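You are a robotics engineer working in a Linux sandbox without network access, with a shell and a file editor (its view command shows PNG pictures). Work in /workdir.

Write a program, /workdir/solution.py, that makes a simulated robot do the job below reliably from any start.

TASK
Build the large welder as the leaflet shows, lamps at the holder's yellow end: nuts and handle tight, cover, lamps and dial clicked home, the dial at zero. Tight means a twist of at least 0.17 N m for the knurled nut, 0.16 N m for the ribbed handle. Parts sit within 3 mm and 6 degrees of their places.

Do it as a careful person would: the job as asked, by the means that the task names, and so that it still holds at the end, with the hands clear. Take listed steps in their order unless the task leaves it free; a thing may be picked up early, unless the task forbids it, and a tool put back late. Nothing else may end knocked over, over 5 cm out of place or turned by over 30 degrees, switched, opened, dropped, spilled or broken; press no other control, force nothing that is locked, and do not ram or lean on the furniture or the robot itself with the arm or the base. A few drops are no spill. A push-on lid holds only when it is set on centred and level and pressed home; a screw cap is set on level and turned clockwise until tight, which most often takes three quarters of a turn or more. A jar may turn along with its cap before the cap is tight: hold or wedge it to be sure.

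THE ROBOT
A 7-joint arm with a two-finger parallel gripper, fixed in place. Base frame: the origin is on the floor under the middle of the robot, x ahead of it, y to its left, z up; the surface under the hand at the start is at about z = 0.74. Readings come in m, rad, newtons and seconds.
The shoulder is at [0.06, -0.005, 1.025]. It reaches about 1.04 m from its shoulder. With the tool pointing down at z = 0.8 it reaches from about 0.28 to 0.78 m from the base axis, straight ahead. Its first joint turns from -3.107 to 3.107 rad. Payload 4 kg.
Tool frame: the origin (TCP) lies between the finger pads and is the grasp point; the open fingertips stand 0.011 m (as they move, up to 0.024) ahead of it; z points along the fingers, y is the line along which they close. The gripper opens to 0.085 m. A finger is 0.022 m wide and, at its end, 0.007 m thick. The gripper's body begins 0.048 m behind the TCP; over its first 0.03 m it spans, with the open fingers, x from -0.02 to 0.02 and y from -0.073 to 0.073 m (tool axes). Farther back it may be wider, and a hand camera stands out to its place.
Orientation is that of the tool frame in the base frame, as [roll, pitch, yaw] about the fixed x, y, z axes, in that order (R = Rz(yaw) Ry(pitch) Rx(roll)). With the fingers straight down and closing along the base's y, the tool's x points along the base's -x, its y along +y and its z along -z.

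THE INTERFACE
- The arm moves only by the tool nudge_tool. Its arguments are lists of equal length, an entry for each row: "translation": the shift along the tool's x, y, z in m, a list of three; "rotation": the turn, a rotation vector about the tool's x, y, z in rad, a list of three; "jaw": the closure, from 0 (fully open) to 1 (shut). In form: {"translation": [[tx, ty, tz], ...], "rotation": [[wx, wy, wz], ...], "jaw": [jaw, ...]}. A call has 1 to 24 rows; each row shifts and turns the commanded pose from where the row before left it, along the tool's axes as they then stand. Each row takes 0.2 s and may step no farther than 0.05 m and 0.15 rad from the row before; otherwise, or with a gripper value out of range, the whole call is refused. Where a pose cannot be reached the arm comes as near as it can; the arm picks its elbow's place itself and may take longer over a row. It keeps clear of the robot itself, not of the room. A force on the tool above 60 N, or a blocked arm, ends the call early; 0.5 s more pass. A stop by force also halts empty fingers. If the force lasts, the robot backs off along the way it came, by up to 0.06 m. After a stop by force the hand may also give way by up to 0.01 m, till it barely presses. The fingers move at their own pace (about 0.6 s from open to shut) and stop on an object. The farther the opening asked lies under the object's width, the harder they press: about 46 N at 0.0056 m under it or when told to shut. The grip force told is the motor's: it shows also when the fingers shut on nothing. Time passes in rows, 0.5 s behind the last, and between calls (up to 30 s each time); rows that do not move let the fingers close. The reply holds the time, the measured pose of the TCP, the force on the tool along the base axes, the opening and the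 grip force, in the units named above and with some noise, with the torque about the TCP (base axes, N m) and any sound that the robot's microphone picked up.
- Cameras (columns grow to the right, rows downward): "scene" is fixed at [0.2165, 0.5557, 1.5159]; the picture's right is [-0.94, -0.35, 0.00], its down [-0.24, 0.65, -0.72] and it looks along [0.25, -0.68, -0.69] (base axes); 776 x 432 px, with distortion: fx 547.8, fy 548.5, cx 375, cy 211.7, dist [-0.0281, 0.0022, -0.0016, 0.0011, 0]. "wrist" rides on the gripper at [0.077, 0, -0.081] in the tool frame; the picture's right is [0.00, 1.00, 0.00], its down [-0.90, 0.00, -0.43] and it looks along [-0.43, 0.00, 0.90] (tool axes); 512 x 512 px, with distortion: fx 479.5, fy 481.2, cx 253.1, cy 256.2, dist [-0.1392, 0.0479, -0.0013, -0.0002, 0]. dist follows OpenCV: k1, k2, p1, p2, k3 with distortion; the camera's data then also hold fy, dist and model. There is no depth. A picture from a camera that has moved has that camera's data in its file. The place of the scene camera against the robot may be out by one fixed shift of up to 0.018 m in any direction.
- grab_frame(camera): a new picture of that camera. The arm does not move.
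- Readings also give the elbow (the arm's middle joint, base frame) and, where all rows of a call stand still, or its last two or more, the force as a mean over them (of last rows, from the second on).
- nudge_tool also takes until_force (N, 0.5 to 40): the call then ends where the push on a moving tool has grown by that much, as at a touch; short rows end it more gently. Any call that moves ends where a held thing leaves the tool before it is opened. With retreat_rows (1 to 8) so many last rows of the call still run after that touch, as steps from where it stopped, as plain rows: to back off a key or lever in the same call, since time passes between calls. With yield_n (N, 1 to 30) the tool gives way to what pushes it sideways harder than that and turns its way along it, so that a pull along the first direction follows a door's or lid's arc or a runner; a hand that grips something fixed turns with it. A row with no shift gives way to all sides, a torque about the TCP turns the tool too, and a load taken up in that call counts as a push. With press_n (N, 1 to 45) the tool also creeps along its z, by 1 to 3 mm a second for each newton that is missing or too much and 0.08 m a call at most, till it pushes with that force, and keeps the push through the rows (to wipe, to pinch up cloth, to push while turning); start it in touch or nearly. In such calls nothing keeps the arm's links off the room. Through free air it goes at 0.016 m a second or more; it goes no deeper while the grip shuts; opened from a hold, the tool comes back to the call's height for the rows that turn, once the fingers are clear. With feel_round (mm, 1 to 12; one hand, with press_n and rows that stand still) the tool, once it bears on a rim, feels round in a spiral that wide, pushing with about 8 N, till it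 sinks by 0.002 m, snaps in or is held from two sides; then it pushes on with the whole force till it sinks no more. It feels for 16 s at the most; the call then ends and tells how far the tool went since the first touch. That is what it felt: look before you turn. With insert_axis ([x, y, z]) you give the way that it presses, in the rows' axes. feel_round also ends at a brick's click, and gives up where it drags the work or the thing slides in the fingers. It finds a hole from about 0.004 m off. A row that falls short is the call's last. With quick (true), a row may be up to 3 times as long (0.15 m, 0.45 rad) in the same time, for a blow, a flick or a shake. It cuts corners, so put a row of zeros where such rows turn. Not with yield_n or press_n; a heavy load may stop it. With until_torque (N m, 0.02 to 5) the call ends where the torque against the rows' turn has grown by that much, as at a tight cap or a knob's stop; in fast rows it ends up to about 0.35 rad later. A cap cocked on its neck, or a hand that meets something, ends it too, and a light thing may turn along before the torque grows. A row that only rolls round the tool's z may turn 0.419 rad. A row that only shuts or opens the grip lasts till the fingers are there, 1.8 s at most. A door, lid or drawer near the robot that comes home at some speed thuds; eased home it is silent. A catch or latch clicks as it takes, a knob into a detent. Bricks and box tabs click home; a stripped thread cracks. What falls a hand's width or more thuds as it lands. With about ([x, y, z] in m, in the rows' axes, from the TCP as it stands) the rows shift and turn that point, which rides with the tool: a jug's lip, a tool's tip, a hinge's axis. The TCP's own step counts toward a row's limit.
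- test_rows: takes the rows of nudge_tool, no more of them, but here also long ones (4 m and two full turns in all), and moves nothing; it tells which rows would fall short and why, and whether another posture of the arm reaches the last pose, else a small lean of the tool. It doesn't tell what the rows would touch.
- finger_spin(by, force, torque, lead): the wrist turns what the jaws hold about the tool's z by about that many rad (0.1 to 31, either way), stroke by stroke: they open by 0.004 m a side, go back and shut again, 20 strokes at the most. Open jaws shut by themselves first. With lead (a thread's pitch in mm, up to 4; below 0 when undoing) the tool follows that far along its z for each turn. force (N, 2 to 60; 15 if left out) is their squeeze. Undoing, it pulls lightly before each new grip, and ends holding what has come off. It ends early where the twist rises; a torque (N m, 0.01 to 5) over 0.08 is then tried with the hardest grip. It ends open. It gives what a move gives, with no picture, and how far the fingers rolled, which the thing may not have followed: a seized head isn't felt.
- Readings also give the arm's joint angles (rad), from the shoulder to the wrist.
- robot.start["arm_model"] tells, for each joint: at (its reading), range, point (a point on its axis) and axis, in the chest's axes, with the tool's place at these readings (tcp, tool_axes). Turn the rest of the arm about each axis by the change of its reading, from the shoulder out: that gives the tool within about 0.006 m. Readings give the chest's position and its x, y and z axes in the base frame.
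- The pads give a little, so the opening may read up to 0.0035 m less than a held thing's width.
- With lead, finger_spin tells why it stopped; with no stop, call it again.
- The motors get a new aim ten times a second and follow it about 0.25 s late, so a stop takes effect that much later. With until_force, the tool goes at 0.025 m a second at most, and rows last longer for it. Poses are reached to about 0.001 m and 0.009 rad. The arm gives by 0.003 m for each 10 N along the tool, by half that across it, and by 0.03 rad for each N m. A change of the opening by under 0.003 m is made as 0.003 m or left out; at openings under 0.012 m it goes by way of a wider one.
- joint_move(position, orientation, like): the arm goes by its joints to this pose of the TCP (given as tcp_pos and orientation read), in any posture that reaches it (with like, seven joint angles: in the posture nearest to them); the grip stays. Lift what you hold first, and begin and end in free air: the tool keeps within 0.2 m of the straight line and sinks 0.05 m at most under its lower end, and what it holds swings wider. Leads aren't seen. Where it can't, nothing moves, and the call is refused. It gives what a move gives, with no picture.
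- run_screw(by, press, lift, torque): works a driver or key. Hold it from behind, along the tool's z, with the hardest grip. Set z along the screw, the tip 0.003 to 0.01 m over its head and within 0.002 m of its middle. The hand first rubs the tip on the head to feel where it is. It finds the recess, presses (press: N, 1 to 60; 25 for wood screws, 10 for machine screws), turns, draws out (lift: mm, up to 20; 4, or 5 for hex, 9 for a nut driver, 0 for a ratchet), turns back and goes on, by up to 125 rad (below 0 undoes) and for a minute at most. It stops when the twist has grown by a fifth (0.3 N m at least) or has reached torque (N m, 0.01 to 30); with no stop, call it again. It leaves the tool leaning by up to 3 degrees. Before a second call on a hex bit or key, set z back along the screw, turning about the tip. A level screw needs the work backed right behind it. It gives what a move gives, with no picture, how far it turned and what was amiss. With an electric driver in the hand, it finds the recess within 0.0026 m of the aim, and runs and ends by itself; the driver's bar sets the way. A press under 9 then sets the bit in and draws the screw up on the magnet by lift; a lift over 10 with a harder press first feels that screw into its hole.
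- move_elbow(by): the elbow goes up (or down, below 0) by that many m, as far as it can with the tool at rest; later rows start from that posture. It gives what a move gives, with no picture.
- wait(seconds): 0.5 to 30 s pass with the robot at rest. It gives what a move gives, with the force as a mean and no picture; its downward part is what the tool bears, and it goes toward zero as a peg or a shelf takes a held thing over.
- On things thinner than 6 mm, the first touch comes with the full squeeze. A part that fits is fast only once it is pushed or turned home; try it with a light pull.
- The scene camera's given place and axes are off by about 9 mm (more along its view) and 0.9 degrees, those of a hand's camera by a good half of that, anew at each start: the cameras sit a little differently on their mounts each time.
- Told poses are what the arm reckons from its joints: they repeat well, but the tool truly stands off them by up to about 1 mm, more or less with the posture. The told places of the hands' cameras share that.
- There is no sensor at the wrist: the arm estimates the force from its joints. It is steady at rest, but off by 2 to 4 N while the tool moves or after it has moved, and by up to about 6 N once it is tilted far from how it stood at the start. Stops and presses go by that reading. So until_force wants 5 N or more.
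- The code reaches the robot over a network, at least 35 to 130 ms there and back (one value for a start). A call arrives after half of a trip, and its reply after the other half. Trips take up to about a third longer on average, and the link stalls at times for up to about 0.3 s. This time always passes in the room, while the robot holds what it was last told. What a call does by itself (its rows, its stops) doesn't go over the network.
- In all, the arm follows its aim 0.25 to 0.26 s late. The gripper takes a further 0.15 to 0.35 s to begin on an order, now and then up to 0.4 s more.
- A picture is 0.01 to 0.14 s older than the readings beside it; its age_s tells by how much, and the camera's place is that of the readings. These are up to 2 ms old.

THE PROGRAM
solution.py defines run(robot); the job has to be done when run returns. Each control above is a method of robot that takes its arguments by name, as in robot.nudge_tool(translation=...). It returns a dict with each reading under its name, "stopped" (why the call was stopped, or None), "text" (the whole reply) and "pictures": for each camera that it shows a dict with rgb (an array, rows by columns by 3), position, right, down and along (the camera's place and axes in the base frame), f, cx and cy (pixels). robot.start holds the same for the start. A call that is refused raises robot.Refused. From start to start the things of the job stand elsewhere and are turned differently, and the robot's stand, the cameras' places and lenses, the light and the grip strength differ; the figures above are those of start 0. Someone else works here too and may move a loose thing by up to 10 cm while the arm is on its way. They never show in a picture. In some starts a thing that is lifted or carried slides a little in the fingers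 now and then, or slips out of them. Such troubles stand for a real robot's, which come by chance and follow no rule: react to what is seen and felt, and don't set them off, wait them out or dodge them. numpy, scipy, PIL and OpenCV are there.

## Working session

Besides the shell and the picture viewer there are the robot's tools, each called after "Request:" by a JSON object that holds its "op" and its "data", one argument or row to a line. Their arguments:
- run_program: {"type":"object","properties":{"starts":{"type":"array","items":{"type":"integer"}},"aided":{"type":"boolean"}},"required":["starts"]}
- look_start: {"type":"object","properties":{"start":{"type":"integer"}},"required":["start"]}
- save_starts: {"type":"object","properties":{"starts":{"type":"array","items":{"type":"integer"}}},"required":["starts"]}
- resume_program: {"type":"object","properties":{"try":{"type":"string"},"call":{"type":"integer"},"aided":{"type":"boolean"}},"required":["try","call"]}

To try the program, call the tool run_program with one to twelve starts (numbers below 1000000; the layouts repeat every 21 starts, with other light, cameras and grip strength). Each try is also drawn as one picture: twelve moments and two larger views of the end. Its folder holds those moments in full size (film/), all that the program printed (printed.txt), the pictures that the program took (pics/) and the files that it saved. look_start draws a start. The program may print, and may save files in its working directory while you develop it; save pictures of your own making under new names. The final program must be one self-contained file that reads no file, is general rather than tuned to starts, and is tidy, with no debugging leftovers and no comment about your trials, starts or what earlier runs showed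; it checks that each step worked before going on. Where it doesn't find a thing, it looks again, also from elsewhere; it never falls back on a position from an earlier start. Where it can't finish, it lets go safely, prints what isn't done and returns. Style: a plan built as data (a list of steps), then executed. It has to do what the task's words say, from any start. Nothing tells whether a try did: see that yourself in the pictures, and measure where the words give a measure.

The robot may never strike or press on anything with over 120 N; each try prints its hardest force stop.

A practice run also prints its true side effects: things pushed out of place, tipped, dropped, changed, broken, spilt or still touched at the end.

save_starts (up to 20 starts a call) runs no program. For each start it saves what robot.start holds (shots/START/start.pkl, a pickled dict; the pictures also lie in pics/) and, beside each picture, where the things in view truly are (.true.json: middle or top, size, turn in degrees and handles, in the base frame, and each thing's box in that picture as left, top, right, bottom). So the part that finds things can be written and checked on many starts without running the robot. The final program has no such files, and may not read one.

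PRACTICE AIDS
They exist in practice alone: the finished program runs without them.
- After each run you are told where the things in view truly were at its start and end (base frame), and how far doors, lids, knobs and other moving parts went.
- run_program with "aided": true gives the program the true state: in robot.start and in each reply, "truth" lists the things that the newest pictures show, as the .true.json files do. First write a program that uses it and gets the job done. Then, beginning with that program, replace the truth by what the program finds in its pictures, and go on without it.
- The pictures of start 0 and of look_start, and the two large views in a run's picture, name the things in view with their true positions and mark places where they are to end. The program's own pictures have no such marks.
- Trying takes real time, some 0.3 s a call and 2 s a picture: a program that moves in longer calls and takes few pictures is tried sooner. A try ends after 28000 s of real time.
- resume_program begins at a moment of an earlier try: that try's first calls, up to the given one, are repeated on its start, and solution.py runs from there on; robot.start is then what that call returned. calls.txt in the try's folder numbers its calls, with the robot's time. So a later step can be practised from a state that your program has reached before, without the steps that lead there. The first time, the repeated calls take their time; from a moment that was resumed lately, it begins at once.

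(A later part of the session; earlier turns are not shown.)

```bash
cd /workdir && cat src/p5_job.py
```

```text
# ---------------------------------------------------------------- the job

@dataclass
class Step:
    """A part goes to its seat, given in mm in the frame of a thing fitted before it, and is
    guided over the last stroke mm. One that is then clicked home, or screwed to a twist in N m,
    first stands up to proud mm above its seat."""
    name: str
    kind: Kind
    base: str
    seat: tuple
    stroke: float
    proud: float = 0.0
    click: bool = False
    twist: float = 0.0


PLAN = [
    Step("plate", PLATE, "holder", (0, 0, 8), 28),
    Step("probe", PROBE, "plate", (0, 0, 38), 32),
    Step("first heater", HEATER, "plate", (-27, 0, 22), 48),
    Step("second heater", HEATER, "plate", (27, 0, 22), 48),
    Step("first ceramic spacer", CERAMIC, "plate", (-STUD, 0, 70), 60),
    Step("second ceramic spacer", CERAMIC, "plate", (STUD, 0, 70), 60),
    Step("heat shield", SHIELD, "plate", (0, 0, 81), 36),
    Step("first short spacer", SPACER, "plate", (-STUD, 0, 95.8), 34),
    Step("second short spacer", SPACER, "plate", (STUD, 0, 95.8), 34),
    Step("flange", FLANGE, "plate", (0, 0, 109.7), 20),
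    Step("first nut", NUT, "plate", (-STUD, 0, 117.8), 12, proud=6, twist=0.17),
    Step("second nut", NUT, "plate", (STUD, 0, 117.8), 12, proud=6, twist=0.17),
    Step("thermostat", THERMOSTAT, "flange", (-25.8, 0, 8), 2),
    Step("cooler", COOLER, "flange", (16.9, 0, 8), 2),
    Step("cover", COVER, "flange", (0, 0, 8), 39, proud=5, click=True),
    Step("dial", DIAL, "cover", (-26.9, 0, 28), 11, proud=7, click=True),
    Step("white lamp", WHITE_LAMP, "cover", (-59, -14, 18.9), 9.1, proud=5, click=True),
    Step("red lamp", RED_LAMP, "cover", (-59, 14, 18.9), 9.1, proud=5, click=True),
    Step("handle", HANDLE, "cover", (24, 0, 28), 12, proud=8, twist=0.16),
]


class Hand:
    """Takes things, carries them and puts them down."""

    def __init__(self, arm, bench):
        self.arm, self.bench, self.grip = arm, bench, None

    def plan(self, part, goals, stroke=0.03, most_lean=60):
        return plan_carry(part, goals, self.bench.others(part), self.arm.aim, stroke, most_lean)

    def take(self, part, tool, grip):
        """Grips the part and lifts it."""
        arm, bench = self.arm, self.bench
        arm.opening = grip.opening
        bench.go(backed(tool, 0.045))
        view, others = bench.snap(), bench.around(part)
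        seen = rate(fit(part, [view], None, others), [view], others)
        log("  last %.2f" % seen.score, off(seen.pose, part.pose), "lean %.0f" % lean_of(tool))  #DEV
        if seen.score < 0.6 * part.score or apart(seen.pose, part.pose)[0] > 0.004:
            raise Trouble(f"the {part.kind.name} has moved")
        tool = between(part.pose, seen.pose, 0.6) @ inv(part.pose) @ tool
        arm.move(backed(tool, 0.025), 0.01)
        if not any(arm.move(tool, 0.004, rest=1, until_force=9) for _ in range(2)):
            arm.move(backed(tool, 0.045))
            raise Trouble(f"something is in the way of the {part.kind.name}")
        self.grip = grip
        arm.set_jaws(0)
        log("  gripped %.1f/%.1f %.0fN" % (arm.width * 1000, grip.width * 1000, arm.reading["gripper_force"]), off(arm.tool, tool))  #DEV
        if not -0.004 < arm.width - grip.width < 0.003:
            self.let_go()
            raise Trouble(f"the {part.kind.name} isn't gripped as planned")
        bench.things.remove(part)
        bench.load = Thing(part.kind, pose((inv(arm.tool) @ tool)[:3, 3] * (1, 0, 1)) @ inv(grip.tool))
        self.study_load(bench.snap())
        if not arm.move(raised(tool, 0.03), 0.006):
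            raise Trouble(f"the {part.kind.name} doesn't come up")

    def study_load(self, view):
        """Measures how the part sits between the fingers, where it may have slid."""
        load, tool = self.bench.load, view.tool
        held, fingers = Thing(load.kind, tool @ load.pose), [Thing(jaws(round(view.width, 3), BULK), tool)]
        ways = np.zeros((4, 6))
        ways[0, :3], ways[1, :3], ways[2, :3], ways[3, 3:] = *tool[:3, :3].T, tool[:3, 1]
        seen = fit(held, [view], ways[:2] * [[0.0003], [0.0001]], fingers)
        score = edge_score(seen, [view], fingers)
        log("  hand", off(inv(tool) @ seen.pose, load.pose).split("|")[0], "e %.2f" % score)  #DEV
        if load.score and (score < 0.85 * load.score or norm(seen.centre - held.centre) > 0.0009):
            guesses = [Thing(load.kind, twisted(held.pose, np.array([x, 0, z, pitch]) @ ways, tool[:3, 3]))
                       for x, z, pitch in grid((0, -0.003, 0.003), (0, 0.004), (0, -0.12, 0.12))]
            options = [fit(guess, [view], ways * [[0.003], [0.0001], [0.003], [0.08]], fingers) for guess in guesses]
            best = max(options, key=lambda option: edge_score(option, [view], fingers) - 8 * norm(option.centre - held.centre))
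            log("  SLID?", off(inv(tool) @ best.pose, load.pose), "e %.2f was %.2f" % (edge_score(best, [view], fingers), load.score))  #DEV
            if edge_score(best, [view], fingers) > score + 0.03:
                seen, score = best, edge_score(best, [view], fingers)
        load.pose, load.score = inv(tool) @ seen.pose, score

    def aim_for(self, goal):
        """The tool's pose that brings the held part to the goal."""
        load = self.bench.load
        if load.kind.same == 0:
            goal = goal @ turn(heading((inv(goal) @ self.arm.aim @ load.pose)[:, 0]) * Z)
        return goal @ inv(load.pose)

    def lower(self, target, beyond=0.0015):
        """Goes down to the target or till something bears; gives the height left."""
        arm, short = self.arm, np.inf
        for _ in range(3):
            before = short
            through = arm.move(raised(target, -beyond), 0.002, rest=1, until_force=8)
            self.expect_load()
            short = arm.tool[2, 3] - target[2, 3]
            if through or short < 0.0015 or short > before - 0.001:
                break
        log("  down %.1f" % (short * 1000), off(arm.tool, target), arm.force)  #DEV
        return short

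    def holds(self):
        return self.arm.width > self.grip.width - 0.005 and "left the tool" not in (self.arm.reading["stopped"] or "")

    def expect_load(self):
        if not self.holds():
            raise Trouble(f"the {self.bench.load.kind.name} slipped out of the fingers")

    def let_go(self):
        """Opens the fingers and draws them back; a held part stays where it is."""
        arm, bench = self.arm, self.bench
        if bench.load:
            bench.things.append(Thing(bench.load.kind, arm.tool @ bench.load.pose, SURE_SCORE))
            bench.load = None
        arm.set_jaws(self.grip.opening)
        arm.move(backed(arm.aim, 0.045), 0.008, rest=1)
        arm.come_to_rest()
        return bench.things[-1]

    def set_down(self, goal):
        bench = self.bench
        bench.go(raised(goal, 0.02) @ inv(bench.load.pose))
        self.study_load(bench.snap())
        target = self.aim_for(goal)
        self.arm.move(raised(target, 0.007), 0.005)
        self.lower(target, 0.001)
        bench.ground(self.let_go())

    def stage(self, part):
        """Moves a part to a free place, and toward standing as it will be fitted."""
        spot = pose(self.bench.free_spot(part))
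        standing = spun(spot @ resting(part.kind, 0), 12)
        plan = self.plan(part, standing)
        if plan is None and 90 in part.kind.rests:
            lying = [spot @ turn(yaw * Z) @ T for yaw in spread(-PI, PI, PI / 6) for T in spun(resting(part.kind, 90), 2)]
            plan = self.plan(part, [T for T in lying if self.plan(Thing(part.kind, T), standing)])
        if plan is None:
            return False
        log("  STAGE", desc(Thing(part.kind, plan[2])))  #DEV
        self.take(part, *plan[:2])
        self.set_down(plan[2])
        return True

    def free_up(self, part):
        """Does something about a part that can't be fitted from where it is."""
        bench = self.bench
        if self.stage(part):
            return
        for other in sorted(beside(part, bench.things, 0.04), key=lambda other: gap(part, other, 0.05)):
            if other.loose and bench.locate(other, heading(other.centre - SHOULDER)) and self.stage(other):
                return
        raise Trouble(f"the {part.kind.name} can't be gripped where it is")

    def recover(self):
        """Gets back to an empty hand, clear of the work."""
        arm, bench = self.arm, self.bench
        if bench.load and not self.holds():
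            lost = Thing(bench.load.kind, arm.tool @ bench.load.pose, SURE_SCORE)
            lost.pose = pose(lost.centre * (1, 1, 0)) @ turn(heading(lost.pose[:3, 0]) * Z) @ resting(lost.kind, 0)
            bench.things.append(lost)
            bench.load, arm.opening = None, self.grip.opening
        arm.move(within_reach(raised(arm.aim, 0.06)), 0.008, rest=2)
        arm.come_to_rest()
        if bench.load:
            held = Thing(bench.load.kind, arm.aim @ bench.load.pose)
            lean = min(held.kind.rests, key=lambda lean: abs(np.cos(np.radians(lean)) - held.pose[2, 2]))
            rest = pose(bench.free_spot(held)) @ turn(heading(held.pose[:3, 2 if lean == 90 else 0]) * Z) @ resting(held.kind, lean)
            self.set_down(min(spun(rest, 24), key=lambda T: apart(T, held.pose)[1]))


class Job:
    """Carries out the steps of the plan."""

    def __init__(self, robot):
        self.arm = Arm(robot)
        self.bench = Bench(self.arm)
        self.hand = Hand(self.arm, self.bench)
        self.fitted = {}

    def prepare(self):
        self.arm.unwind()
        self.bench.survey()
        self.fitted["holder"] = self.bench.holder

    def seat(self, step):
        return self.fitted[step.base].pose @ pose(np.array(step.seat) * MM)

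    def plan(self, step, part):
        goals = spun(raised(self.seat(step), step.proud * MM * bool(step.twist)), step.kind.same or 24)
        return self.hand.plan(part, goals, step.stroke * MM + 0.01, 0 if step.twist else 60)

    def insert(self, step, goal):
        """Lines the held part up over its seat and lowers it in."""
        arm, bench, hand = self.arm, self.bench, self.hand
        base, stroke = self.fitted[step.base], step.stroke * MM
        goal = raised(goal, (self.seat(step) - goal)[2, 3])
        seat, enough = inv(base.pose) @ goal, step.proud * MM + (0.0012 if step.stroke < 3 else 0.0025)
        for _ in range(3):
            bench.go(raised(goal, stroke + 0.015) @ inv(bench.load.pose))
            for height in (0.007, 0.003):
                view = bench.snap()
                hand.study_load(view)
                seen = fit(base, [view], 0.01 * slide(base), bench.around(base), blurs=(1.5, 1, 0.8))
                log("  base", off(seen.pose @ seat, goal), "arm", off(view.tool, arm.aim))  #DEV
                target = hand.aim_for(seen.pose @ seat)
                arm.move(raised(target, stroke + height), 0.004, rest=2)
                arm.come_to_rest()
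            short = hand.lower(target)
            if short > enough:
                bench.snap()  #DEV
                arm.push(10, feel_round=2)
                short = arm.tool[2, 3] - target[2, 3]
                log("  FELT", off(arm.tool, target), arm.force, (arm.reading["stopped"] or "")[:50])  #DEV
            bench.snap()  #DEV
            hand.expect_load()
            if short < enough:
                return
            arm.move(raised(arm.aim, stroke + 0.01 - short), 0.004, rest=2)
            arm.come_to_rest()
        raise Trouble(f"the {step.name} doesn't go in")

    def screw(self, step):
        arm = self.arm
        for _ in range(8):
            arm.call("finger_spin", by=20, lead=0.15, torque=1.35 * step.twist, force=20)
            log("  spin", arm.reading["fingers rolled"], arm.reading["stopped"], arm.tool[2, 3])  #DEV
            if "torque asked" in (arm.reading["stopped"] or ""):
                return

    def click(self, step, part):
        """Presses the part home with the closed fingertips."""
        arm, bench = self.arm, self.bench
        top = place(self.seat(step), (0, 0, 0.028 if part.kind is COVER else part.shape.corners[-1, 2]))
        tool = pose(top) @ turn(heading(self.seat(step)[:3, 1]) * Z) @ FLIP @ pose(-tip_ahead(0) * Z)
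        arm.opening = 0
        bench.go(raised(tool, step.proud * MM + 0.012))
        arm.move(raised(tool, -0.001), 0.002, until_force=7)
        log("  touch %.1f" % ((arm.tool - tool)[2, 3] * 1000))  #DEV
        for force in (15, 25, 35, 45):
            arm.push(force, rows=6)
            log("  press %d %.1f" % (force, (arm.tool - tool)[2, 3] * 1000), arm.force, arm.reading["stopped"])  #DEV
        arm.move(raised(tool, 0.03), 0.008, rest=2)
        arm.come_to_rest()

    def inspect(self, step, part, goal):
        """Measures the part and what it sits on; True if it is in its place."""
        bench, base = self.bench, self.fitted[step.base]
        seat = inv(base.pose) @ raised(goal, (self.seat(step) - goal)[2, 3])
        part.pose = base.pose @ seat
        self.arm.opening = 0.07
        middle = bench.holder.centre * (1, 1, 0) + part.centre * Z
        views = bench.look(middle, heading(bench.holder.pose[:3, 1]), 0.19 + 0.5 * part.shape.corners[-1, 2])
        if base is not bench.holder:
            seen = fit(base, views, 0.05 * slide(base), bench.around(base), blurs=(2, 1.5, 1, 0.8, 0.8))
            log("  rebase", off(seen.pose, base.pose))  #DEV
            base.pose = seen.pose
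        others = bench.around(part)
        seen = rate(fit(part, views, slide(part, 0.004), others), views, others)
        distance, angle = apart(seen.pose, base.pose @ seat)
        log("  check %.2f" % seen.score, rel(seen.pose, base.pose @ seat))  #DEV
        part.pose = fit(part, views, None, others).pose
        return seen.score > LEAST_SCORE and (step.proud or distance < 0.003) and (angle < 0.1 or part.kind.same == 0)

    def attempt(self, step):
        """One go at a step; False where it only got the part into a better place."""
        arm, bench, hand = self.arm, self.bench, self.hand
        if abs(arm.reading["joint angles"][2]) > 0.6:
            bench.go(within_reach(raised(arm.aim, max(0, 1.08 - arm.aim[2, 3]))))
            arm.swing(arm.aim)
        arm.opening = 0.07
        part = bench.choose(step.kind)
        plan = self.plan(step, part)
        if not bench.locate(part, heading(plan[0][:3, 0] if plan else part.centre - SHOULDER)):
            raise Trouble(f"the {part.kind.name} isn't to be found")
        plan = self.plan(step, part)
        if plan is None:
            hand.free_up(part)
            return False
        tool, grip, goal = plan
        hand.take(part, tool, grip)
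        self.insert(step, goal)
        if step.twist:
            self.screw(step)
        part = hand.let_go()
        if step.click:
            self.click(step, part)
        if not self.inspect(step, part, goal):
            raise Trouble(f"the {step.name} isn't in its place")
        part.loose, self.fitted[step.name] = False, part
        return True

    def carry_out(self, step):
        troubles = []
        for _ in range(9):
            try:
                if troubles or self.bench.load:
                    self.hand.recover()
                if self.attempt(step):
                    return
            except Trouble as trouble:
                log("  TROUBLE", trouble)  #DEV
                troubles.append(trouble)
        raise Trouble(troubles[-1] if troubles else "no way to grip the part was found")


def run(robot):
    job, left = Job(robot), list(PLAN)
    try:
        job.prepare()
        while left:
            mark(job, left)  #DEV
            job.carry_out(left[0])
            left.pop(0)
    except (Trouble, robot.Refused) as trouble:
        print(f"Stopped: {trouble}. Not done: {', '.join(step.name for step in left)}.")
```

```bash
cd /workdir && cat src/p1_geo.py
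```

```text
"""Builds the large pipe welder as its leaflet shows.

Every part is a small model of boxes and rods. The hand camera is calibrated against the
holder and the fingers, the parts are found and measured by fitting their models to its
pictures, and PLAN is then carried out step by step, each step being checked.
"""
import itertools
from dataclasses import dataclass
from functools import cached_property, lru_cache

import cv2
import numpy as np
from scipy.optimize import least_squares
from scipy.spatial.transform import Rotation

MM = 1e-3
PI = np.pi
TABLE = 0.74
X, Y, Z = np.eye(3)
inv = np.linalg.inv
norm = np.linalg.norm


# ---------------------------------------------------------------- poses

def pose(position=(0, 0, 0), rotation=np.eye(3)):
    T = np.eye(4)
    T[:3, :3], T[:3, 3] = rotation, position
    return T


def turn(vector):
    return pose(rotation=cv2.Rodrigues(np.array(vector, float))[0])


def rotvec(T):
    return Rotation.from_matrix(T[:3, :3]).as_rotvec()


def place(T, points):
    return np.asarray(points) @ T[:3, :3].T + T[:3, 3]


def twisted(T, twist, centre):
    """T shifted by twist[:3] and turned about centre by twist[3:]."""
    return pose(centre + twist[:3]) @ turn(twist[3:]) @ pose(-centre) @ T


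def apart(A, B):
    """Distance and angle between two poses."""
    return norm(A[:3, 3] - B[:3, 3]), norm(rotvec(inv(A) @ B))


def wrap(angle):
    return (angle + PI) % (2 * PI) - PI


def heading(vector):
    return np.arctan2(vector[1], vector[0])


def outward(angle):
    return np.array([np.cos(angle), np.sin(angle), 0.0])


def spread(low, high, step):
    """Middles of the equal pieces, none longer than step, that fill an interval."""
    count = max(1, int(np.ceil((high - low) / step)))
    return low + (np.arange(count) + 0.5) * (high - low) / count


def grid(*axes):
    return np.stack(np.meshgrid(*axes, indexing="ij"), -1).reshape(-1, len(axes))


# ---------------------------------------------------------------- shapes

(BENCH, BLUE, GOLD, GREEN, RED, BLACK, WHITE, GREY, WOOD, SHINY, HOLE, PAPER) = range(12)


def box(x0, x1, y0, y1, z0, z1, colour):
    return x0, x1, y0, y1, z0, z1, False, colour


def slab(x, y, z0, z1, colour):
    return box(-x, x, -y, y, z0, z1, colour)


def rod(radius, z0, z1, colour, x=0.0, y=0.0):
    return x - radius, x + radius, y - radius, y + radius, z0, z1, True, colour


def spot(radius, z, colour=HOLE, x=0.0, y=0.0):
    """A hole or a round mark in a top face."""
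    return rod(radius, z - 0.5, z, colour, x, y)


def patch(x0, x1, y0, y1, z, colour=HOLE):
    """A slot or a straight mark in a top face."""
    return box(x0, x1, y0, y1, z - 0.5, z, colour)


class Shape:
    """Boxes and upright rods, given in mm. Where faces coincide, the later solid shows."""

    def __init__(self, *solids):
        table = np.array(solids, float)
        self.low, self.high = table[:, 0:6:2] * MM, table[:, 1:6:2] * MM
        self.middle, self.half = (self.high + self.low) / 2, (self.high - self.low) / 2
        self.round, self.colour = table[:, 6] > 0, table[:, 7].astype(int)
        self.corners = grid(*zip(self.low.min(0), self.high.max(0)))
        self.centre = self.corners.mean(0)
        self.radius = norm(self.corners[0] - self.centre)
        self.spacing = np.clip(self.radius / 20, 1.0 * MM, 8 * MM)

    @cached_property
    def rims(self):
        """Points on the edges that don't depend on the point of view, with their tangents."""
        return [np.vstack(column) for column in zip(*self._rims())]

    def _rims(self):
        for middle, half, is_round in zip(self.middle, self.half, self.round):
            if is_round:
                angles = spread(0, 2 * PI, min(0.5, self.spacing / half[0]))
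                ring = np.c_[np.cos(angles), np.sin(angles), 0 * angles]
                for side in (-1, 1):
                    yield middle + (ring + side * Z) * half, np.cross(Z, ring)
                continue
            for axis in np.flatnonzero(half > 1.2 * MM):
                steps = [[-h, h] for h in half]
                steps[axis] = spread(0.8 * MM - half[axis], half[axis] - 0.8 * MM, self.spacing)
                points = middle + grid(*steps)
                yield points, np.tile(np.eye(3)[axis], (len(points), 1))

    @cached_property
    def wires(self):
        """Points that cage the shape, close enough together for finding collisions."""
        points = [np.zeros((0, 3))]
        for middle, half, is_round in zip(self.middle, self.half, self.round):
            lines = [np.linspace(-h, h, 2 + int(h / max(2 * MM, self.radius / 40))) for h in half]
            if is_round:
                ring = np.array([outward(a) for a in spread(0, 2 * PI, 0.53)]) * half
                points += [middle + ring + z * Z for z in lines[2]]
                continue
            for axis in range(3):
                points.append(middle + grid(*(lines[k] if k == axis else (-half[k], half[k]) for k in range(3))))
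        return np.vstack(points)

    def edges(self, eye):
        """Points on the edges and outlines as seen from eye, with their tangents."""
        points, tangents = [self.rims[0]], [self.rims[1]]
        for index in np.flatnonzero(self.round & (self.half[:, 2] > 1.2 * MM)):
            middle, (radius, _, reach) = self.middle[index], self.half[index]
            sight = (eye - middle)[:2]
            if norm(sight) > 1.5 * radius:
                heights = spread(0.8 * MM - reach, reach - 0.8 * MM, self.spacing)
                for side in (-1, 1):
                    angle = heading(sight) + side * np.arccos(radius / norm(sight))
                    points.append(middle + radius * outward(angle) + np.outer(heights, Z))
                    tangents.append(np.tile(Z, (len(heights), 1)))
        return np.vstack(points), np.vstack(tangents)

    def cast(self, origin, rays, shrink=0.0):
        """How far each ray goes to the first solid (inf where it misses), and which that is."""
        half = np.maximum(self.half - shrink, 1e-6)
        start = ((origin[..., None, :] - self.middle) / half).T.astype(np.float32)
        start = start.reshape(3, len(half), -1)
        way = (rays[:, None, :] / half).T.astype(np.float32) + np.float32(1e-9)
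        centre, width = -start / way, abs(1 / way)
        if self.round.any():
            (sx, sy), (wx, wy) = start[:2, self.round], way[:2, self.round]
            square = wx * wx + wy * wy
            centre[:2, self.round] = -(sx * wx + sy * wy) / square
            width[:2, self.round] = np.sqrt(np.maximum(square - (sx * wy - sy * wx) ** 2, 0)) / square
        enter, leave = (centre - width).max(0), (centre + width).min(0)
        enter = np.where((enter < leave) & (leave > 0), enter, np.inf)
        enter *= 1 - 2e-5 * np.arange(len(half), dtype=np.float32)[:, None]
        return enter.min(0), enter.argmin(0)

    def distance(self, points):
        """Distance of points from the shape (below zero inside)."""
        offset = abs(points[:, None, :] - self.middle)
        offset[:, self.round, 0] = norm(offset[:, self.round, :2], axis=2)
        offset[:, self.round, 1] = 0
        offset -= self.half
        return (norm(np.maximum(offset, 0), axis=2) + np.minimum(offset.max(2), 0)).min(1)


SIDES = (-1, 1)
STUD = 56.0


@dataclass(eq=False)
class Kind:
    """A kind of thing. Its frame has the origin under its middle, z up as it is fitted and
    x away from the holder's yellow end."""
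    name: str
    shape: Shape
    count: int = 1
    same: int = 1       # turns about z in which it is the same; 0 for a round thing
    alike: int = 1      # turns about z in which it looks much the same
    rests: tuple = (0,)  # leans about y, in degrees, in which it can stand or lie
    hold: tuple = ()    # mm: height of the gripping point, how far the tips may pass it, widths across y and x


def lamp(name, colour):
    return Kind(name, Shape(rod(4.15, 0, 9.1, BLACK), rod(7.8, 9.1, 11.9, SHINY), rod(7.6, 11.9, 22.7, colour),
                            rod(5, 22.7, 24, colour)), same=0, rests=(90, 0, 180), hold=(18, 6, 15.6))


def tube(name, radius, height, bore, colour, hold):
    return Kind(name, Shape(rod(radius, 0, height, colour), spot(bore, height, SHINY)),
                count=2, same=0, rests=(0, 90), hold=(*hold, 2 * radius))


HOLDER = Kind("holder", Shape(
    slab(97.9, 33.8, 0, 5.6, BLUE), box(-67.8, 78.1, -19.9, 19.9, 5.6, 35.9, BLUE),
    box(-78.1, -67.8, -19.9, 19.9, 5.6, 35.9, GOLD), patch(-67.3, 67.3, -10.8, 10.8, 35.9, BLUE),
    *[rod(5.4, 5.6, 8.8, SHINY, 88 * i, 21.9 * j) for i in SIDES for j in SIDES]), alike=2)
LEAFLET = Kind("leaflet", Shape(box(0, 3, -210, 210, 0, 297, PAPER)), rests=(29,))
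RACK = Kind("rack", Shape(
    slab(114.8, 18, 0, 23.7, WOOD), *[spot(r, 23.7, HOLE, 48 * i - 96) for i, r in enumerate((6.7, 6.7, 4.7, 5.2, 5.2))]),
    alike=2)
PLATE = Kind("heating plate", Shape(
    slab(65.9, 10.05, 0, 69.9, GREY), spot(4.35, 69.9), *[spot(6.4, 69.9, HOLE, 27 * i) for i in SIDES],
    *[rod(r, low, high, SHINY, STUD * i) for r, low, high in ((2.9, 69.9, 109.8), (2.9, 109.8, 128.5), (2, 128.5, 129.6))
      for i in SIDES]), same=2, hold=(64, 16, 20))
PROBE = Kind("temperature probe", Shape(
    rod(3.7, 0, 31.8, GOLD), rod(6, 31.8, 47, RED), rod(1.8, 47, 50.2, GOLD)), same=0, rests=(0, 90), hold=(42, 8, 12.2))
HEATER = Kind("cartridge heater", Shape(
    rod(5.8, 0, 47.8, SHINY), rod(8.2, 47.8, 63.1, WHITE), rod(1.75, 63.1, 66.3, GOLD)),
    count=2, same=0, rests=(0, 90), hold=(58, 8, 16.4))
CERAMIC = tube("ceramic spacer", 9, 23.4, 3.4, WHITE, hold=(18, 12))
SHIELD = Kind("heat shield", Shape(
    slab(69.9, 23.9, 13.6, 14.8, GREY), *[box(-69.9, 69.9, 23.3 * j - 0.6, 23.3 * j + 0.6, 0, 13.6, SHINY) for j in SIDES],
    patch(-35.8, 35.8, -4.8, 4.8, 14.8), *[spot(3.6, 14.8, HOLE, STUD * i) for i in SIDES]),
    same=2, hold=(11, 8, 48))
SPACER = tube("short spacer", 8.7, 13.8, 4.2, BLACK, hold=(10, 7))
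FLANGE = Kind("mounting flange", Shape(
    slab(75, 28.8, 0, 7.9, BLACK), *[spot(3.85, 7.9, HOLE, STUD * i) for i in SIDES],
    box(-40.8, -10.3, -13.7, 13.7, 7.9, 9.5, BLACK), patch(-39.2, -11.9, -12.1, 12.1, 9.5, BLACK),
    box(-10.1, 43.9, -18.3, 18.3, 7.9, 9.5, BLACK), patch(-8.5, 42.3, -16.7, 16.7, 9.5, BLACK),
    *[box(67 * i - 2.8, 67 * i + 2.8, 21.7 * j - 2.8, 21.7 * j + 2.8, 7.9, 14.8, BLACK) for i in SIDES for j in SIDES]),
    alike=2, hold=(6, 5, 58))
NUT = tube("knurled nut", 10.9, 12, 3.4, GOLD, hold=(9, 5.5))
THERMOSTAT = Kind("thermostat", Shape(
    slab(12.6, 10.6, 0, 15.4, BLACK), slab(14.4, 11.5, 15.4, 16.4, GREY), rod(2.7, 16.4, 38.2, SHINY),
    *[box(12.6, 15.8, 6.4 * j - 2.4, 6.4 * j + 2.4, 7.9, 8.9, GOLD) for j in SIDES]),
    alike=4, hold=(14, 9, 23, 29.5))
COOLER = Kind("cooler", Shape(
    slab(23.6, 15.5, 0, 13.9, SHINY), box(-23.6, 16.5, -15.5, 15.5, 13.9, 14.4, GREY),
    *[patch(x, x + 2, -15.5, 15.5, 13.9) for x in (16.5, 20)]), alike=2, hold=(11, 6, 31, 48))
COVER = Kind("cover", Shape(
    slab(74.8, 28.9, 0, 28, GREEN), spot(11, 28, WHITE, -59, -14), spot(11, 28, RED, -59, 14),
    *[spot(r, 28, colour, -59, 14 * j) for r, colour in ((6.75, GREEN), (4.5, HOLE)) for j in SIDES],
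    spot(4.8, 28, HOLE, -26.9), rod(3.9, 28, 39.3, SHINY, 24)), alike=2, hold=(20, 13, 58))
DIAL = Kind("dial", Shape(rod(12.5, 0, 15.8, BLACK), patch(-1.5, 1.5, -12.4, -0.5, 15.8, WHITE)),
            alike=24, hold=(12, 9, 25))
WHITE_LAMP, RED_LAMP = lamp("white lamp", WHITE), lamp("red lamp", RED)
HANDLE = Kind("handle", Shape(rod(16.5, 0, 92.4, GREEN), rod(3.9, 0, 0.5, HOLE)),
              same=0, rests=(90, 0, 180), hold=(56, 16, 33))

KINDS = (HOLDER, LEAFLET, COVER, RACK, PLATE, FLANGE, SHIELD, HANDLE, COOLER, THERMOSTAT,
         DIAL, NUT, SPACER, HEATER, PROBE, CERAMIC, RED_LAMP, WHITE_LAMP)


@dataclass(eq=False)
class Thing:
    """One thing of a kind, where it is taken to be."""
    kind: Kind
    pose: np.ndarray
    score: float = 0.0
    loose: bool = True

    @property
    def shape(self):
        return self.kind.shape

    @property
    def centre(self):
        return place(self.pose, self.shape.centre)

    def cast(self, origin, rays, shrink=0.0):
        return self.shape.cast(place(inv(self.pose), origin), rays @ self.pose[:3, :3], shrink)

    def distance(self, points):
        return self.shape.distance(place(inv(self.pose), points))


def resting(kind, lean, floor=TABLE):
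    """Pose of a kind that rests with this lean (degrees), its centre over the origin."""
    shape, T = kind.shape, turn(np.radians(lean) * Y)
    lowest = place(T, shape.corners)[:, 2].min()
    return pose(place(T, shape.centre) * [-1, -1, 0] + (floor - lowest) * Z) @ T


def gap(one, other, enough):
    """The distance between two things, or enough where they are farther apart than that."""
    for a, b in ((one, other), (other, one)):
        if a.distance([b.centre])[0] > b.shape.radius + enough:
            return enough
    for a, b in ((one, other), (other, one)):
        points = place(inv(a.pose) @ b.pose, b.shape.wires)
        points = points[((points > a.shape.corners[0] - enough) & (points < a.shape.corners[-1] + enough)).all(1)]
        if len(points):
            enough = min(enough, a.shape.distance(points).min())
    return enough


def tip_ahead(width):
    """How far the fingertips stand ahead of the TCP at this opening."""
    return np.sqrt(0.05685 ** 2 - (width / 2 - 0.0053) ** 2) - 0.0323


# Boxes of a finger: x, y outward from its gripping face, z from its tip.
PADS = (-10.4, 11, 1.7, 6.85, -37, -2.9), (-10.4, 0, 0, 1.7, -37, -4.5), (-6, 6, 0, 1.7, -12, 0)
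SHADE = (-12, 12, -0.7, 8, -39, 0.7), (-9, 9, 7, 17, -40, -6), (-15, 15, 3, 60, -62, -36)
BULK = ((-11, 11, 0, 7, -38, -3), (-9.7, 9.7, 0, 7, -4, -1.2), (-7.5, 7.5, 0, 7, -2, 0),
        (-8, 8, 7, 15, -38, -6), (-14, 14, 3, 24, -50, -30), (-20, 20, 3, 38, -70, -44))
PALM = Kind("palm", Shape(slab(20, 73, -85, -48, BLACK), rod(46, -150, -78, BLACK),
                          box(35, 100, -47, 47, -140, -70, BLACK), box(-63, -40, -28, 28, -125, -88, BLACK)))
WRIST = Kind("wrist", Shape(rod(48, -350, -150, WHITE)))


@lru_cache(200)
def jaws(width, boxes):
    """Both fingers in the tool frame."""
    tip, inner = tip_ahead(width) / MM, width / 2 / MM
    return Kind("fingers", Shape(*[
        box(x0, x1, *sorted((side * (inner + y0), side * (inner + y1))), tip + z0, tip + z1, BLACK)
        for x0, x1, y0, y1, z0, z1 in boxes for side in SIDES]))
```

```bash
cd /workdir && cat src/p2_see.py
```

```text
# ---------------------------------------------------------------- pictures

CAMERA = pose((0.0769, 0, -0.0813)) @ turn(-0.4446 * Y) @ turn(PI / 2 * Z)  # in the tool frame
SIZE, FOCAL = 544, 480.0
LENS = np.array([[FOCAL, 0, (SIZE - 1) / 2], [0, FOCAL, (SIZE - 1) / 2], [0, 0, 1]])

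# Colours as (brightness, red less green, blue less green) in logarithms, relative to the
# bench top: label, mean, spread, weight.
PALETTE = (
    (BENCH, (-0.1, 0.0, 0.0), (0.2, 0.012, 0.02), 10),
    (BENCH, (-0.55, 0.005, -0.01), (0.2, 0.02, 0.035), 2),
    (BLUE, (-0.85, -0.5, 0.95), (0.35, 0.18, 0.2), 2),
    (GOLD, (-0.35, 0.14, -0.65), (0.35, 0.06, 0.25), 1),
    (GREEN, (-0.85, -1.7, -0.72), (0.35, 0.7, 0.18), 2),
    (RED, (-0.65, 1.15, 0.27), (0.3, 0.35, 0.1), 1),
    (BLACK, (-0.78, -0.1, 0.22), (0.22, 0.022, 0.04), 1),
    (BLACK, (-1.55, -0.02, 0.07), (0.35, 0.06, 0.09), 2),
    (WHITE, (0.4, -0.075, 0.135), (0.13, 0.016, 0.024), 0.5),
    (WHITE, (-0.08, -0.042, 0.088), (0.2, 0.018, 0.03), 0.5),
    (GREY, (0.2, -0.11, 0.21), (0.26, 0.02, 0.026), 1),
    (WOOD, (-0.27, 0.13, -0.11), (0.14, 0.025, 0.035), 0.5),
    (WOOD, (-1.0, 0.16, -0.12), (0.25, 0.035, 0.045), 0.5),
)

# How well a pixel's label (column) suits a model's colour (row).
SUITS = np.eye(12, dtype=np.float32)
SUITS[WHITE, GREY] = 0.5
SUITS[GREY, WHITE] = 0.7
SUITS[SHINY, [GREY, WHITE, BLACK, BENCH, GOLD]] = 1, 1, 0.8, 0.7, 0.5
SUITS[HOLE, [BLACK, BENCH, WOOD]] = 1, 0.5, 0.5
SUITS[PAPER, [WHITE, GREY, BLACK, BLUE, GREEN, RED, GOLD]] = 1, 1, 0.6, 0.6, 0.6, 0.6, 0.6


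def tones(rgb):
    light = np.log(cv2.GaussianBlur(rgb.astype(np.float32), (0, 0), 0.7) + 8)
    return cv2.transform(light, np.array([[1 / 3, 1 / 3, 1 / 3], [1, -1, 0], [0, -1, 1]]))


def bench_tone(rgb):
    """The colour of the bench top, which fills most of a picture of the work."""
    tone = tones(rgb)[::4, ::4].reshape(-1, 3)
    tan = (tone[:, 0] > 4) & (abs(tone[:, 1] - 0.14) < 0.16) & (abs(tone[:, 2] + 0.25) < 0.18)
    return np.median(tone[tan] if tan.any() else tone, axis=0)


def classify(rgb, bench):
    tone = cv2.split(tones(rgb) - bench)
    best = np.full(rgb.shape[:2], np.inf, np.float32)
    labels = np.zeros(rgb.shape[:2], np.uint8)
    for label, mean, width, weight in PALETTE:
        misfit = sum(np.square((t - m) / w) for t, m, w in zip(tone, mean, width))
        cost = (misfit + 6) * float(np.prod(width) / weight) ** 0.22
        labels[cost < best] = label
        best = np.minimum(best, cost)
    return labels


def camera_pose(picture):
    axes = np.c_[picture["right"], picture["down"], picture["along"]]
    return pose(picture["position"], Rotation.from_matrix(axes).as_matrix())


def lens_of(picture):
    matrix = [[picture["f"], 0, picture["cx"]], [0, picture.get("fy", picture["f"]), picture["cy"]], [0, 0, 1]]
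    return np.array(matrix, float), np.array(picture.get("dist", [0] * 5), float)


class View:
    """A picture of the hand camera with its distortion taken out."""

    def __init__(self, picture, tool, width, bench, mount):
        maps = cv2.initUndistortRectifyMap(*lens_of(picture), None, LENS, (SIZE, SIZE), cv2.CV_32FC1)
        rows, columns = picture["rgb"].shape[:2]
        self.rgb = cv2.remap(picture["rgb"], *maps, cv2.INTER_CUBIC, borderMode=cv2.BORDER_REPLICATE)
        self.inside = (maps[0] > 2) & (maps[0] < columns - 3) & (maps[1] > 2) & (maps[1] < rows - 3)
        self.labels = classify(self.rgb, bench)
        self.tool, self.width, self.told = tool, width, tool @ CAMERA
        self.fingers = Thing(jaws(width, PADS), tool)
        self.remount(mount)

    def remount(self, mount):
        self.pose = self.told @ mount
        self.eye = self.pose[:3, 3]
        self.open = self.inside.copy()
        hand = Thing(jaws(self.width, SHADE), self.tool)
        for low, high in zip(hand.shape.low, hand.shape.high):
            outline = cv2.convexHull(np.rint(self.project(place(hand.pose, grid(*zip(low, high))))).astype(np.int32))
            cv2.fillConvexPoly(self.open.view(np.uint8), outline, 0)
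        self.free = self.open.copy()

    def project(self, points):
        local = (points - self.eye) @ self.pose[:3, :3]
        return FOCAL * local[..., :2] / np.maximum(local[..., 2:], 0.01) + LENS[:2, 2]

    def rays(self, pixels):
        return np.c_[(pixels - LENS[:2, 2]) / FOCAL, np.ones(len(pixels))] @ self.pose[:3, :3].T

    def shows(self, points, mask=None):
        pixels = np.rint(self.project(points)).astype(int)
        u, v = np.clip(pixels, 0, SIZE - 1).T
        return (self.open if mask is None else mask)[v, u] & (pixels[:, 0] == u) & (pixels[:, 1] == v)

    def draw(self, thing, others=(), cells=48):
        """The thing's colours on a window of the picture (-1 beside it, -2 where others show),
        and that window."""
        outline = self.project(place(thing.pose, thing.shape.corners))
        low, high = np.clip(outline.min(0), 0, SIZE), np.clip(outline.max(0), 0, SIZE)
        step = max(1, round(np.sqrt(np.prod(high - low)) / cells))
        low, high = np.clip([low - 3 * step - 3, high + 3 * step + 3], 0, SIZE).astype(int)
        columns, rows = (np.arange(a, b, step) for a, b in zip(low, high))
        rays = self.rays(grid(rows, columns)[:, ::-1])
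        depth, solid = thing.cast(self.eye, rays)
        colours = np.where(depth < np.inf, thing.shape.colour[solid], -1)
        for other in others:
            colours[other.cast(self.eye, rays)[0] < depth] = -2
        return colours.reshape(len(rows), len(columns)), np.s_[low[1]:high[1]:step, low[0]:high[0]:step]

    def explain(self, thing):
        """Takes the pixels that a known thing accounts for out of further searches."""
        colours, (rows, columns) = self.draw(thing, cells=110)
        window = np.s_[rows.start:rows.stop, columns.start:columns.stop]
        labels = self.labels[window]
        for colour in np.unique(colours[colours >= 0]):
            area = cv2.resize(np.uint8(colours == colour), None, fx=rows.step, fy=rows.step,
                              interpolation=cv2.INTER_NEAREST)
            area = cv2.dilate(area, np.ones((rows.step + 4,) * 2, np.uint8))[:labels.shape[0], :labels.shape[1]]
            self.free[window] &= ~((area > 0) & (SUITS[colour, labels] > 0) & (labels != BENCH))


# ---------------------------------------------------------------- fitting models to pictures

LEAST_SCORE = 0.3


def edge_terms(thing, view, blur, others=()):
    """Matches the thing's visible edges with the picture's, within about blur pixels. Gives
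    the edge points, pixels moved per metre moved, offsets in pixels and weights."""
    eye = place(inv(thing.pose), view.eye)
    points, tangents = thing.shape.edges(eye)
    world = place(thing.pose, points)
    keep = np.flatnonzero(view.shows(world, view.inside if thing is view.fingers else None))
    for cover in (thing, *others):
        if len(keep):
            keep = keep[cover.cast(view.eye, world[keep] - view.eye, 0.15 * MM)[0] > 0.999]
    if not len(keep):
        return np.zeros((0, 3)), np.zeros((0, 3)), np.zeros(0), np.zeros(0)
    world, sight = world[keep], world[keep] - view.eye
    across = np.cross(sight, tangents[keep] @ thing.pose[:3, :3].T)
    normal = across @ view.pose[:3, :2]
    length = norm(normal, axis=1, keepdims=True) + 1e-9
    slopes = FOCAL * across / length / (sight @ view.pose[:3, 2:3])
    steps = np.arange(-2.5 * blur - 1.5, 2.5 * blur + 1.6, 0.5)
    probes = np.float32(view.project(world)[:, None] + (normal / length)[:, None] * steps[:, None])
    profile = np.float32(cv2.remap(view.rgb, probes[..., 0], probes[..., 1], cv2.INTER_CUBIC))
    contrast = norm(profile[:, 3:] - profile[:, :-3], axis=2) / ((profile[:, 3:] + profile[:, :-3]).mean(2) + 60)
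    before, here, after = contrast[:, :-2], contrast[:, 1:-1], contrast[:, 2:]
    peak = (here > before) & (here >= after)
    offsets = steps[1:-4] + 0.75 + 0.25 * (after - before) / np.where(peak, 2 * here - before - after, 1)
    votes = peak * here ** 2 / (here ** 2 + 0.07 ** 2) * np.exp(-0.5 * (offsets / blur) ** 2)
    total = votes.sum(1)
    weights = total / (total + 0.15) * np.minimum(1, 3 * length[:, 0] / norm(sight, axis=1))
    return world, slopes, (votes * offsets).sum(1) / (total + 1e-9), weights


def jacobian(points, slopes, centre):
    return np.c_[slopes, np.cross(points - centre, slopes)]


def slide(thing, rise=0.0):
    """Freedom of a thing at rest: likely twists (rows), in the base frame."""
    spins = thing.kind.same != 0 or abs(thing.pose[2, 2]) < 0.9
    return np.diag([0.01, 0.01, rise, 0, 0, 0.2 * spins])


def fit(thing, views, freedom=None, others=(), blurs=(4, 3, 2, 1.5, 1, 0.8, 0.8)):
    """A copy of the thing, moved within its freedom till its edges lie on those seen."""
    freedom = slide(thing) if freedom is None else freedom
    moved, amounts = Thing(thing.kind, thing.pose), np.zeros(len(freedom))
    for blur in blurs:
        stiffness, pull = np.eye(len(freedom)), -amounts
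        for view in views:
            points, slopes, offsets, weights = edge_terms(moved, view, blur, others)
            J = jacobian(points, slopes, moved.centre) @ freedom.T
            stiffness = stiffness + (J.T * weights) @ J / blur ** 2
            pull = pull + J.T @ (weights * offsets) / blur ** 2
        amounts = amounts + np.linalg.solve(stiffness, pull) * (1.4 if blur > 1 else 1)
        moved.pose = twisted(thing.pose, amounts @ freedom, thing.centre)
    return moved


def edge_score(thing, views, others=()):
    """The share of the thing's visible edges that the pictures bear out."""
    weights = np.concatenate([edge_terms(thing, view, 0.8, others)[3] for view in views])
    return weights.sum() / (len(weights) + 5)


def colour_score(thing, views, others=()):
    """How well the thing's colours fill its outline, and how far they end there."""
    counts, hits, margin, spill, total = np.zeros(12), np.zeros(12), 1.0, 0.0, 1.0
    for view in views:
        colours, window = view.draw(thing, others)
        labels, free, within = view.labels[window], view.free[window], colours >= 0
        if not within.any():
            continue
        total += (within & view.open[window]).sum()
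        counts += np.bincount(colours[within & free], minlength=12)
        hits += np.bincount(colours[within & free], SUITS[colours, labels][within & free], 12)
        near, far = (cv2.dilate(np.uint8(within), np.ones((k, k), np.uint8)) > 0 for k in (3, 7))
        margin += (far & ~near & view.open[window]).sum()
        spill += (far & ~near & free & (colours == -1) & (labels != BENCH)).sum()
    weights = np.sqrt(counts) * np.where(np.isin(np.arange(12), (SHINY, HOLE)), 0.4, 1)
    filled = (weights * hits / (counts + 1e-9)).sum() / (weights.sum() + 1e-9)
    return filled * (1 - 0.8 * spill / margin) * min(1, 2.5 * counts.sum() / total)


def rate(thing, views, others=()):
    thing.score = colour_score(thing, views, others) * np.sqrt(edge_score(thing, views, others)) if views else 0.0
    return thing


def best_views(thing, views, most=4):
    """The views that show most of the thing, and largest."""
    probes = place(thing.pose, (thing.shape.corners + 2 * thing.shape.centre) / 3)
    worth = [view.shows(probes).mean() ** 2 / norm(view.eye - thing.centre) for view in views]
    return [views[i] for i in np.argsort(worth)[::-1][:most] if worth[i] > 0.3 * max(worth)]


def plan_view(kind, lean, floor):
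    """Sample points of a resting kind as seen from above, with colours and weights; those
    just outside it expect bare bench."""
    thing = Thing(kind, resting(kind, lean, floor))
    reach = place(thing.pose, kind.shape.corners)[:, :2].max(0)
    step = max(2 * MM, np.sqrt(np.prod(reach)) / 4)
    inner = grid(*(spread(-r, r, step) for r in reach))
    outer = grid(*(spread(-r - 1.2 * step, r + 1.2 * step, step) for r in reach))
    flat = np.vstack([inner, outer])
    depth, solid = thing.cast(np.c_[flat, np.full(len(flat), 2.0)], np.tile(-Z, (len(flat), 1)))
    hit = depth < np.inf
    top = np.flatnonzero(hit[:len(inner)])
    gaps = norm(flat[:, None] - flat[top], axis=2)
    rim = np.flatnonzero(~hit & (gaps.min(1) > 0.9 * step) & (gaps.min(1) < 1.9 * step))[::2]
    heights = 2.0 - depth[np.r_[top, top[gaps[rim].argmin(1)]]]
    colours = np.r_[kind.shape.colour[solid[top]], np.full(len(rim), BENCH)]
    weights = np.r_[np.full(len(top), 0.7 / len(top)), np.full(len(rim), 0.3 / len(rim))]
    return thing.pose, np.c_[flat[np.r_[top, rim]], heights], colours, weights


def scan(kind, lean, views, low, high, most, floor=TABLE):
    """The likeliest poses of a resting kind with its centre between two corners."""
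    rest, points, colours, weights = plan_view(kind, lean, floor)
    cell = max(2 * MM, kind.shape.radius / 40)
    rim = int(kind.shape.radius * 1.5 / cell) + 4
    columns, rows = np.ceil((high - low)[:2] / cell).astype(int)
    size = (columns + 2 * rim, rows + 2 * rim)
    layers = {}

    def layer(colour, level):
        if (colour, level) not in layers:
            plane = np.array([[cell, 0, low[0] - rim * cell], [0, cell, low[1] - rim * cell], [0, 0, level * 2 * cell], [0, 0, 1]])
            suits = np.resize(np.uint8(SUITS[colour] * 100), 256)
            sums = np.zeros((size[1], size[0], 2), np.float32)
            for view in views:
                pair = cv2.merge([cv2.LUT(view.labels, suits) * view.free, view.free.view(np.uint8)])
                sums += cv2.warpPerspective(pair, LENS @ (inv(view.pose) @ plane)[:3], size,
                                            flags=cv2.INTER_NEAREST | cv2.WARP_INVERSE_MAP)
            layers[colour, level] = (sums[..., 0] / 100 + (0.3 if colour == BENCH else 0.1)) / (sums[..., 1] + 0.3)
        return layers[colour, level]

    period = 2 * PI / kind.same if kind.same else 2 * PI * (lean % 180 != 0)
    best, best_yaw = np.zeros((2, rows, columns), np.float32)
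    for yaw in spread(0, period, np.clip(2.2 * cell / kind.shape.radius, 0.05, 0.4)):
        total = np.zeros_like(best)
        shifts = np.rint(place(turn(yaw * Z), points)[:, :2] / cell).astype(int) + rim
        for (i, j), height, colour, weight in zip(shifts, points[:, 2], colours, weights):
            cv2.scaleAdd(layer(colour, round(height / 2 / cell))[j:j + rows, i:i + columns], weight, total, total)
        best_yaw[total > best] = yaw
        best = np.maximum(best, total)
    found = []
    while len(found) < most and best.max() > 0.5:
        j, i = np.unravel_index(best.argmax(), best.shape)
        found.append(Thing(kind, pose((low[0] + i * cell, low[1] + j * cell, 0)) @ turn(best_yaw[j, i] * Z) @ rest, best[j, i]))
        cv2.circle(best, (int(i), int(j)), int(0.5 * kind.shape.radius / cell), 0, -1)
    return found


def search(kinds, views, low, high, known):
    """Finds one thing for each entry of kinds, with its centre between two corners. The best
    match is taken first and its pixels are then no longer free for the others."""
    options = []
    for kind in dict.fromkeys(kinds):
        floors = (TABLE, TABLE + 0.01) if kind.shape.radius < 0.035 else (TABLE,)
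        for lean, floor in itertools.product(kind.rests, floors):
            for guess in scan(kind, lean, views, low, high, kinds.count(kind) + 1 + (floor == TABLE), floor):
                if colour_score(guess, best_views(guess, views, 2)) > 0.15:
                    options.append(settle(guess, views, beside(guess, known)))
    wanted, found = list(kinds), []
    while options:
        best = max(options, key=lambda option: option.score)
        if best.score < LEAST_SCORE:
            break
        found.append(best)
        wanted.remove(best.kind)
        for view in views:
            view.explain(best)
        options = [option for option in options if option.kind in wanted and not overlap(option, best)]
        for option in beside(best, options, 0.04):
            rate(option, best_views(option, views), beside(option, known + found))
    return found


def beside(thing, things, gap=0.08):
    return [other for other in things if other is not thing and other.distance([thing.centre])[0] < thing.shape.radius + gap]


def overlap(one, other):
    return min(one.distance([other.centre])[0], other.distance([one.centre])[0]) < 0


def variants(thing):
    """The poses that could be taken for this one: turned about z, or end for end."""
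    lying = abs(thing.pose[2, 2]) < 0.5 and thing.kind.same == 0
    turns = 2 if lying else thing.kind.alike
    return [Thing(thing.kind, twisted(thing.pose, np.r_[0, 0, 0, Z * 2 * PI * k / turns], thing.centre))
            for k in range(turns)]


def settle(thing, views, others=()):
    """The best fit among a rough pose and its variants."""
    views = best_views(thing, views)
    freedom = slide(thing, rise=0.004 if len(views) > 1 and thing.shape.radius < 0.035 else 0.0005)
    options = variants(thing)
    if len(options) > 2:
        options = variants(fit(thing, views, freedom, others))
        options = sorted(options, key=lambda option: -colour_score(option, views))[:2]
    return max((rate(fit(option, views, freedom, others), views, others) for option in options),
               key=lambda option: option.score)


LOOSE = np.diag([0.02] * 3 + [0.05] * 3)
LEEWAY = np.r_[0.006, 0.006, 0.01, [0.012] * 3, 0.02, 0.02, 0.001, 1e-4, 1e-4, 0.1]


def rough_mount(holder, views):
    """A first guess of the camera's place on the hand, from the holder as each view has it."""
    seen = []
    for view in views:
        for guess in scan(HOLDER, 0, [view], holder.centre - 0.05, holder.centre + 0.05, 1):
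            own = rate(fit(settle(guess, [view]), [view], LOOSE, blurs=(4, 4, 3, 3, 2, 2, 1, 1)), [view])
            if own.score > 0.5:
                seen.append((view, view.project(place(own.pose, own.shape.corners))))

    def misfit(amounts):
        corners = place(twisted(holder.pose, amounts[6:], holder.centre), holder.shape.corners)
        mount = twisted(np.eye(4), amounts[:6], np.zeros(3))
        local = [place(inv(view.told @ mount), corners) for view, _ in seen]
        errors = [FOCAL * p[:, :2] / p[:, 2:] + LENS[:2, 2] - pixels for p, (_, pixels) in zip(local, seen)]
        return np.r_[np.ravel(errors), amounts / LEEWAY]

    amounts = least_squares(misfit, np.zeros(12), x_scale=LEEWAY, loss="soft_l1").x
    holder.pose = twisted(holder.pose, amounts[6:], holder.centre)
    return twisted(np.eye(4), amounts[:6], np.zeros(3))


def calibrate(holder, views):
    """Fits the camera's place on the hand and the holder's on the bench together."""
    mount, amounts = rough_mount(holder, views), np.zeros(12)
    start, better = holder.pose, mount
    for blur in (4, 4, 3, 3, 2, 2, 1.5, 1.5, 1, 1, 0.8, 0.8, 0.8):
        stiffness, pull = np.diag(LEEWAY ** -2.0), -amounts / LEEWAY ** 2
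        for view in views:
            view.remount(better)
            for thing in (holder, view.fingers):
                points, slopes, offsets, weights = edge_terms(thing, view, blur)
                camera = -jacobian(place(inv(view.pose), points), slopes @ view.pose[:3, :3], 0)
                J = np.c_[camera, (thing is holder) * jacobian(points, slopes, start[:3, 3])]
                stiffness = stiffness + (J.T * weights) @ J / blur ** 2
                pull = pull + J.T @ (weights * offsets) / blur ** 2
        amounts = amounts + np.linalg.solve(stiffness, pull) * (1.4 if blur > 1 else 1)
        holder.pose = twisted(start, amounts[6:], start[:3, 3])
        better = mount @ twisted(np.eye(4), amounts[:6], np.zeros(3))
    for view in views:
        view.remount(better)
    return better
```

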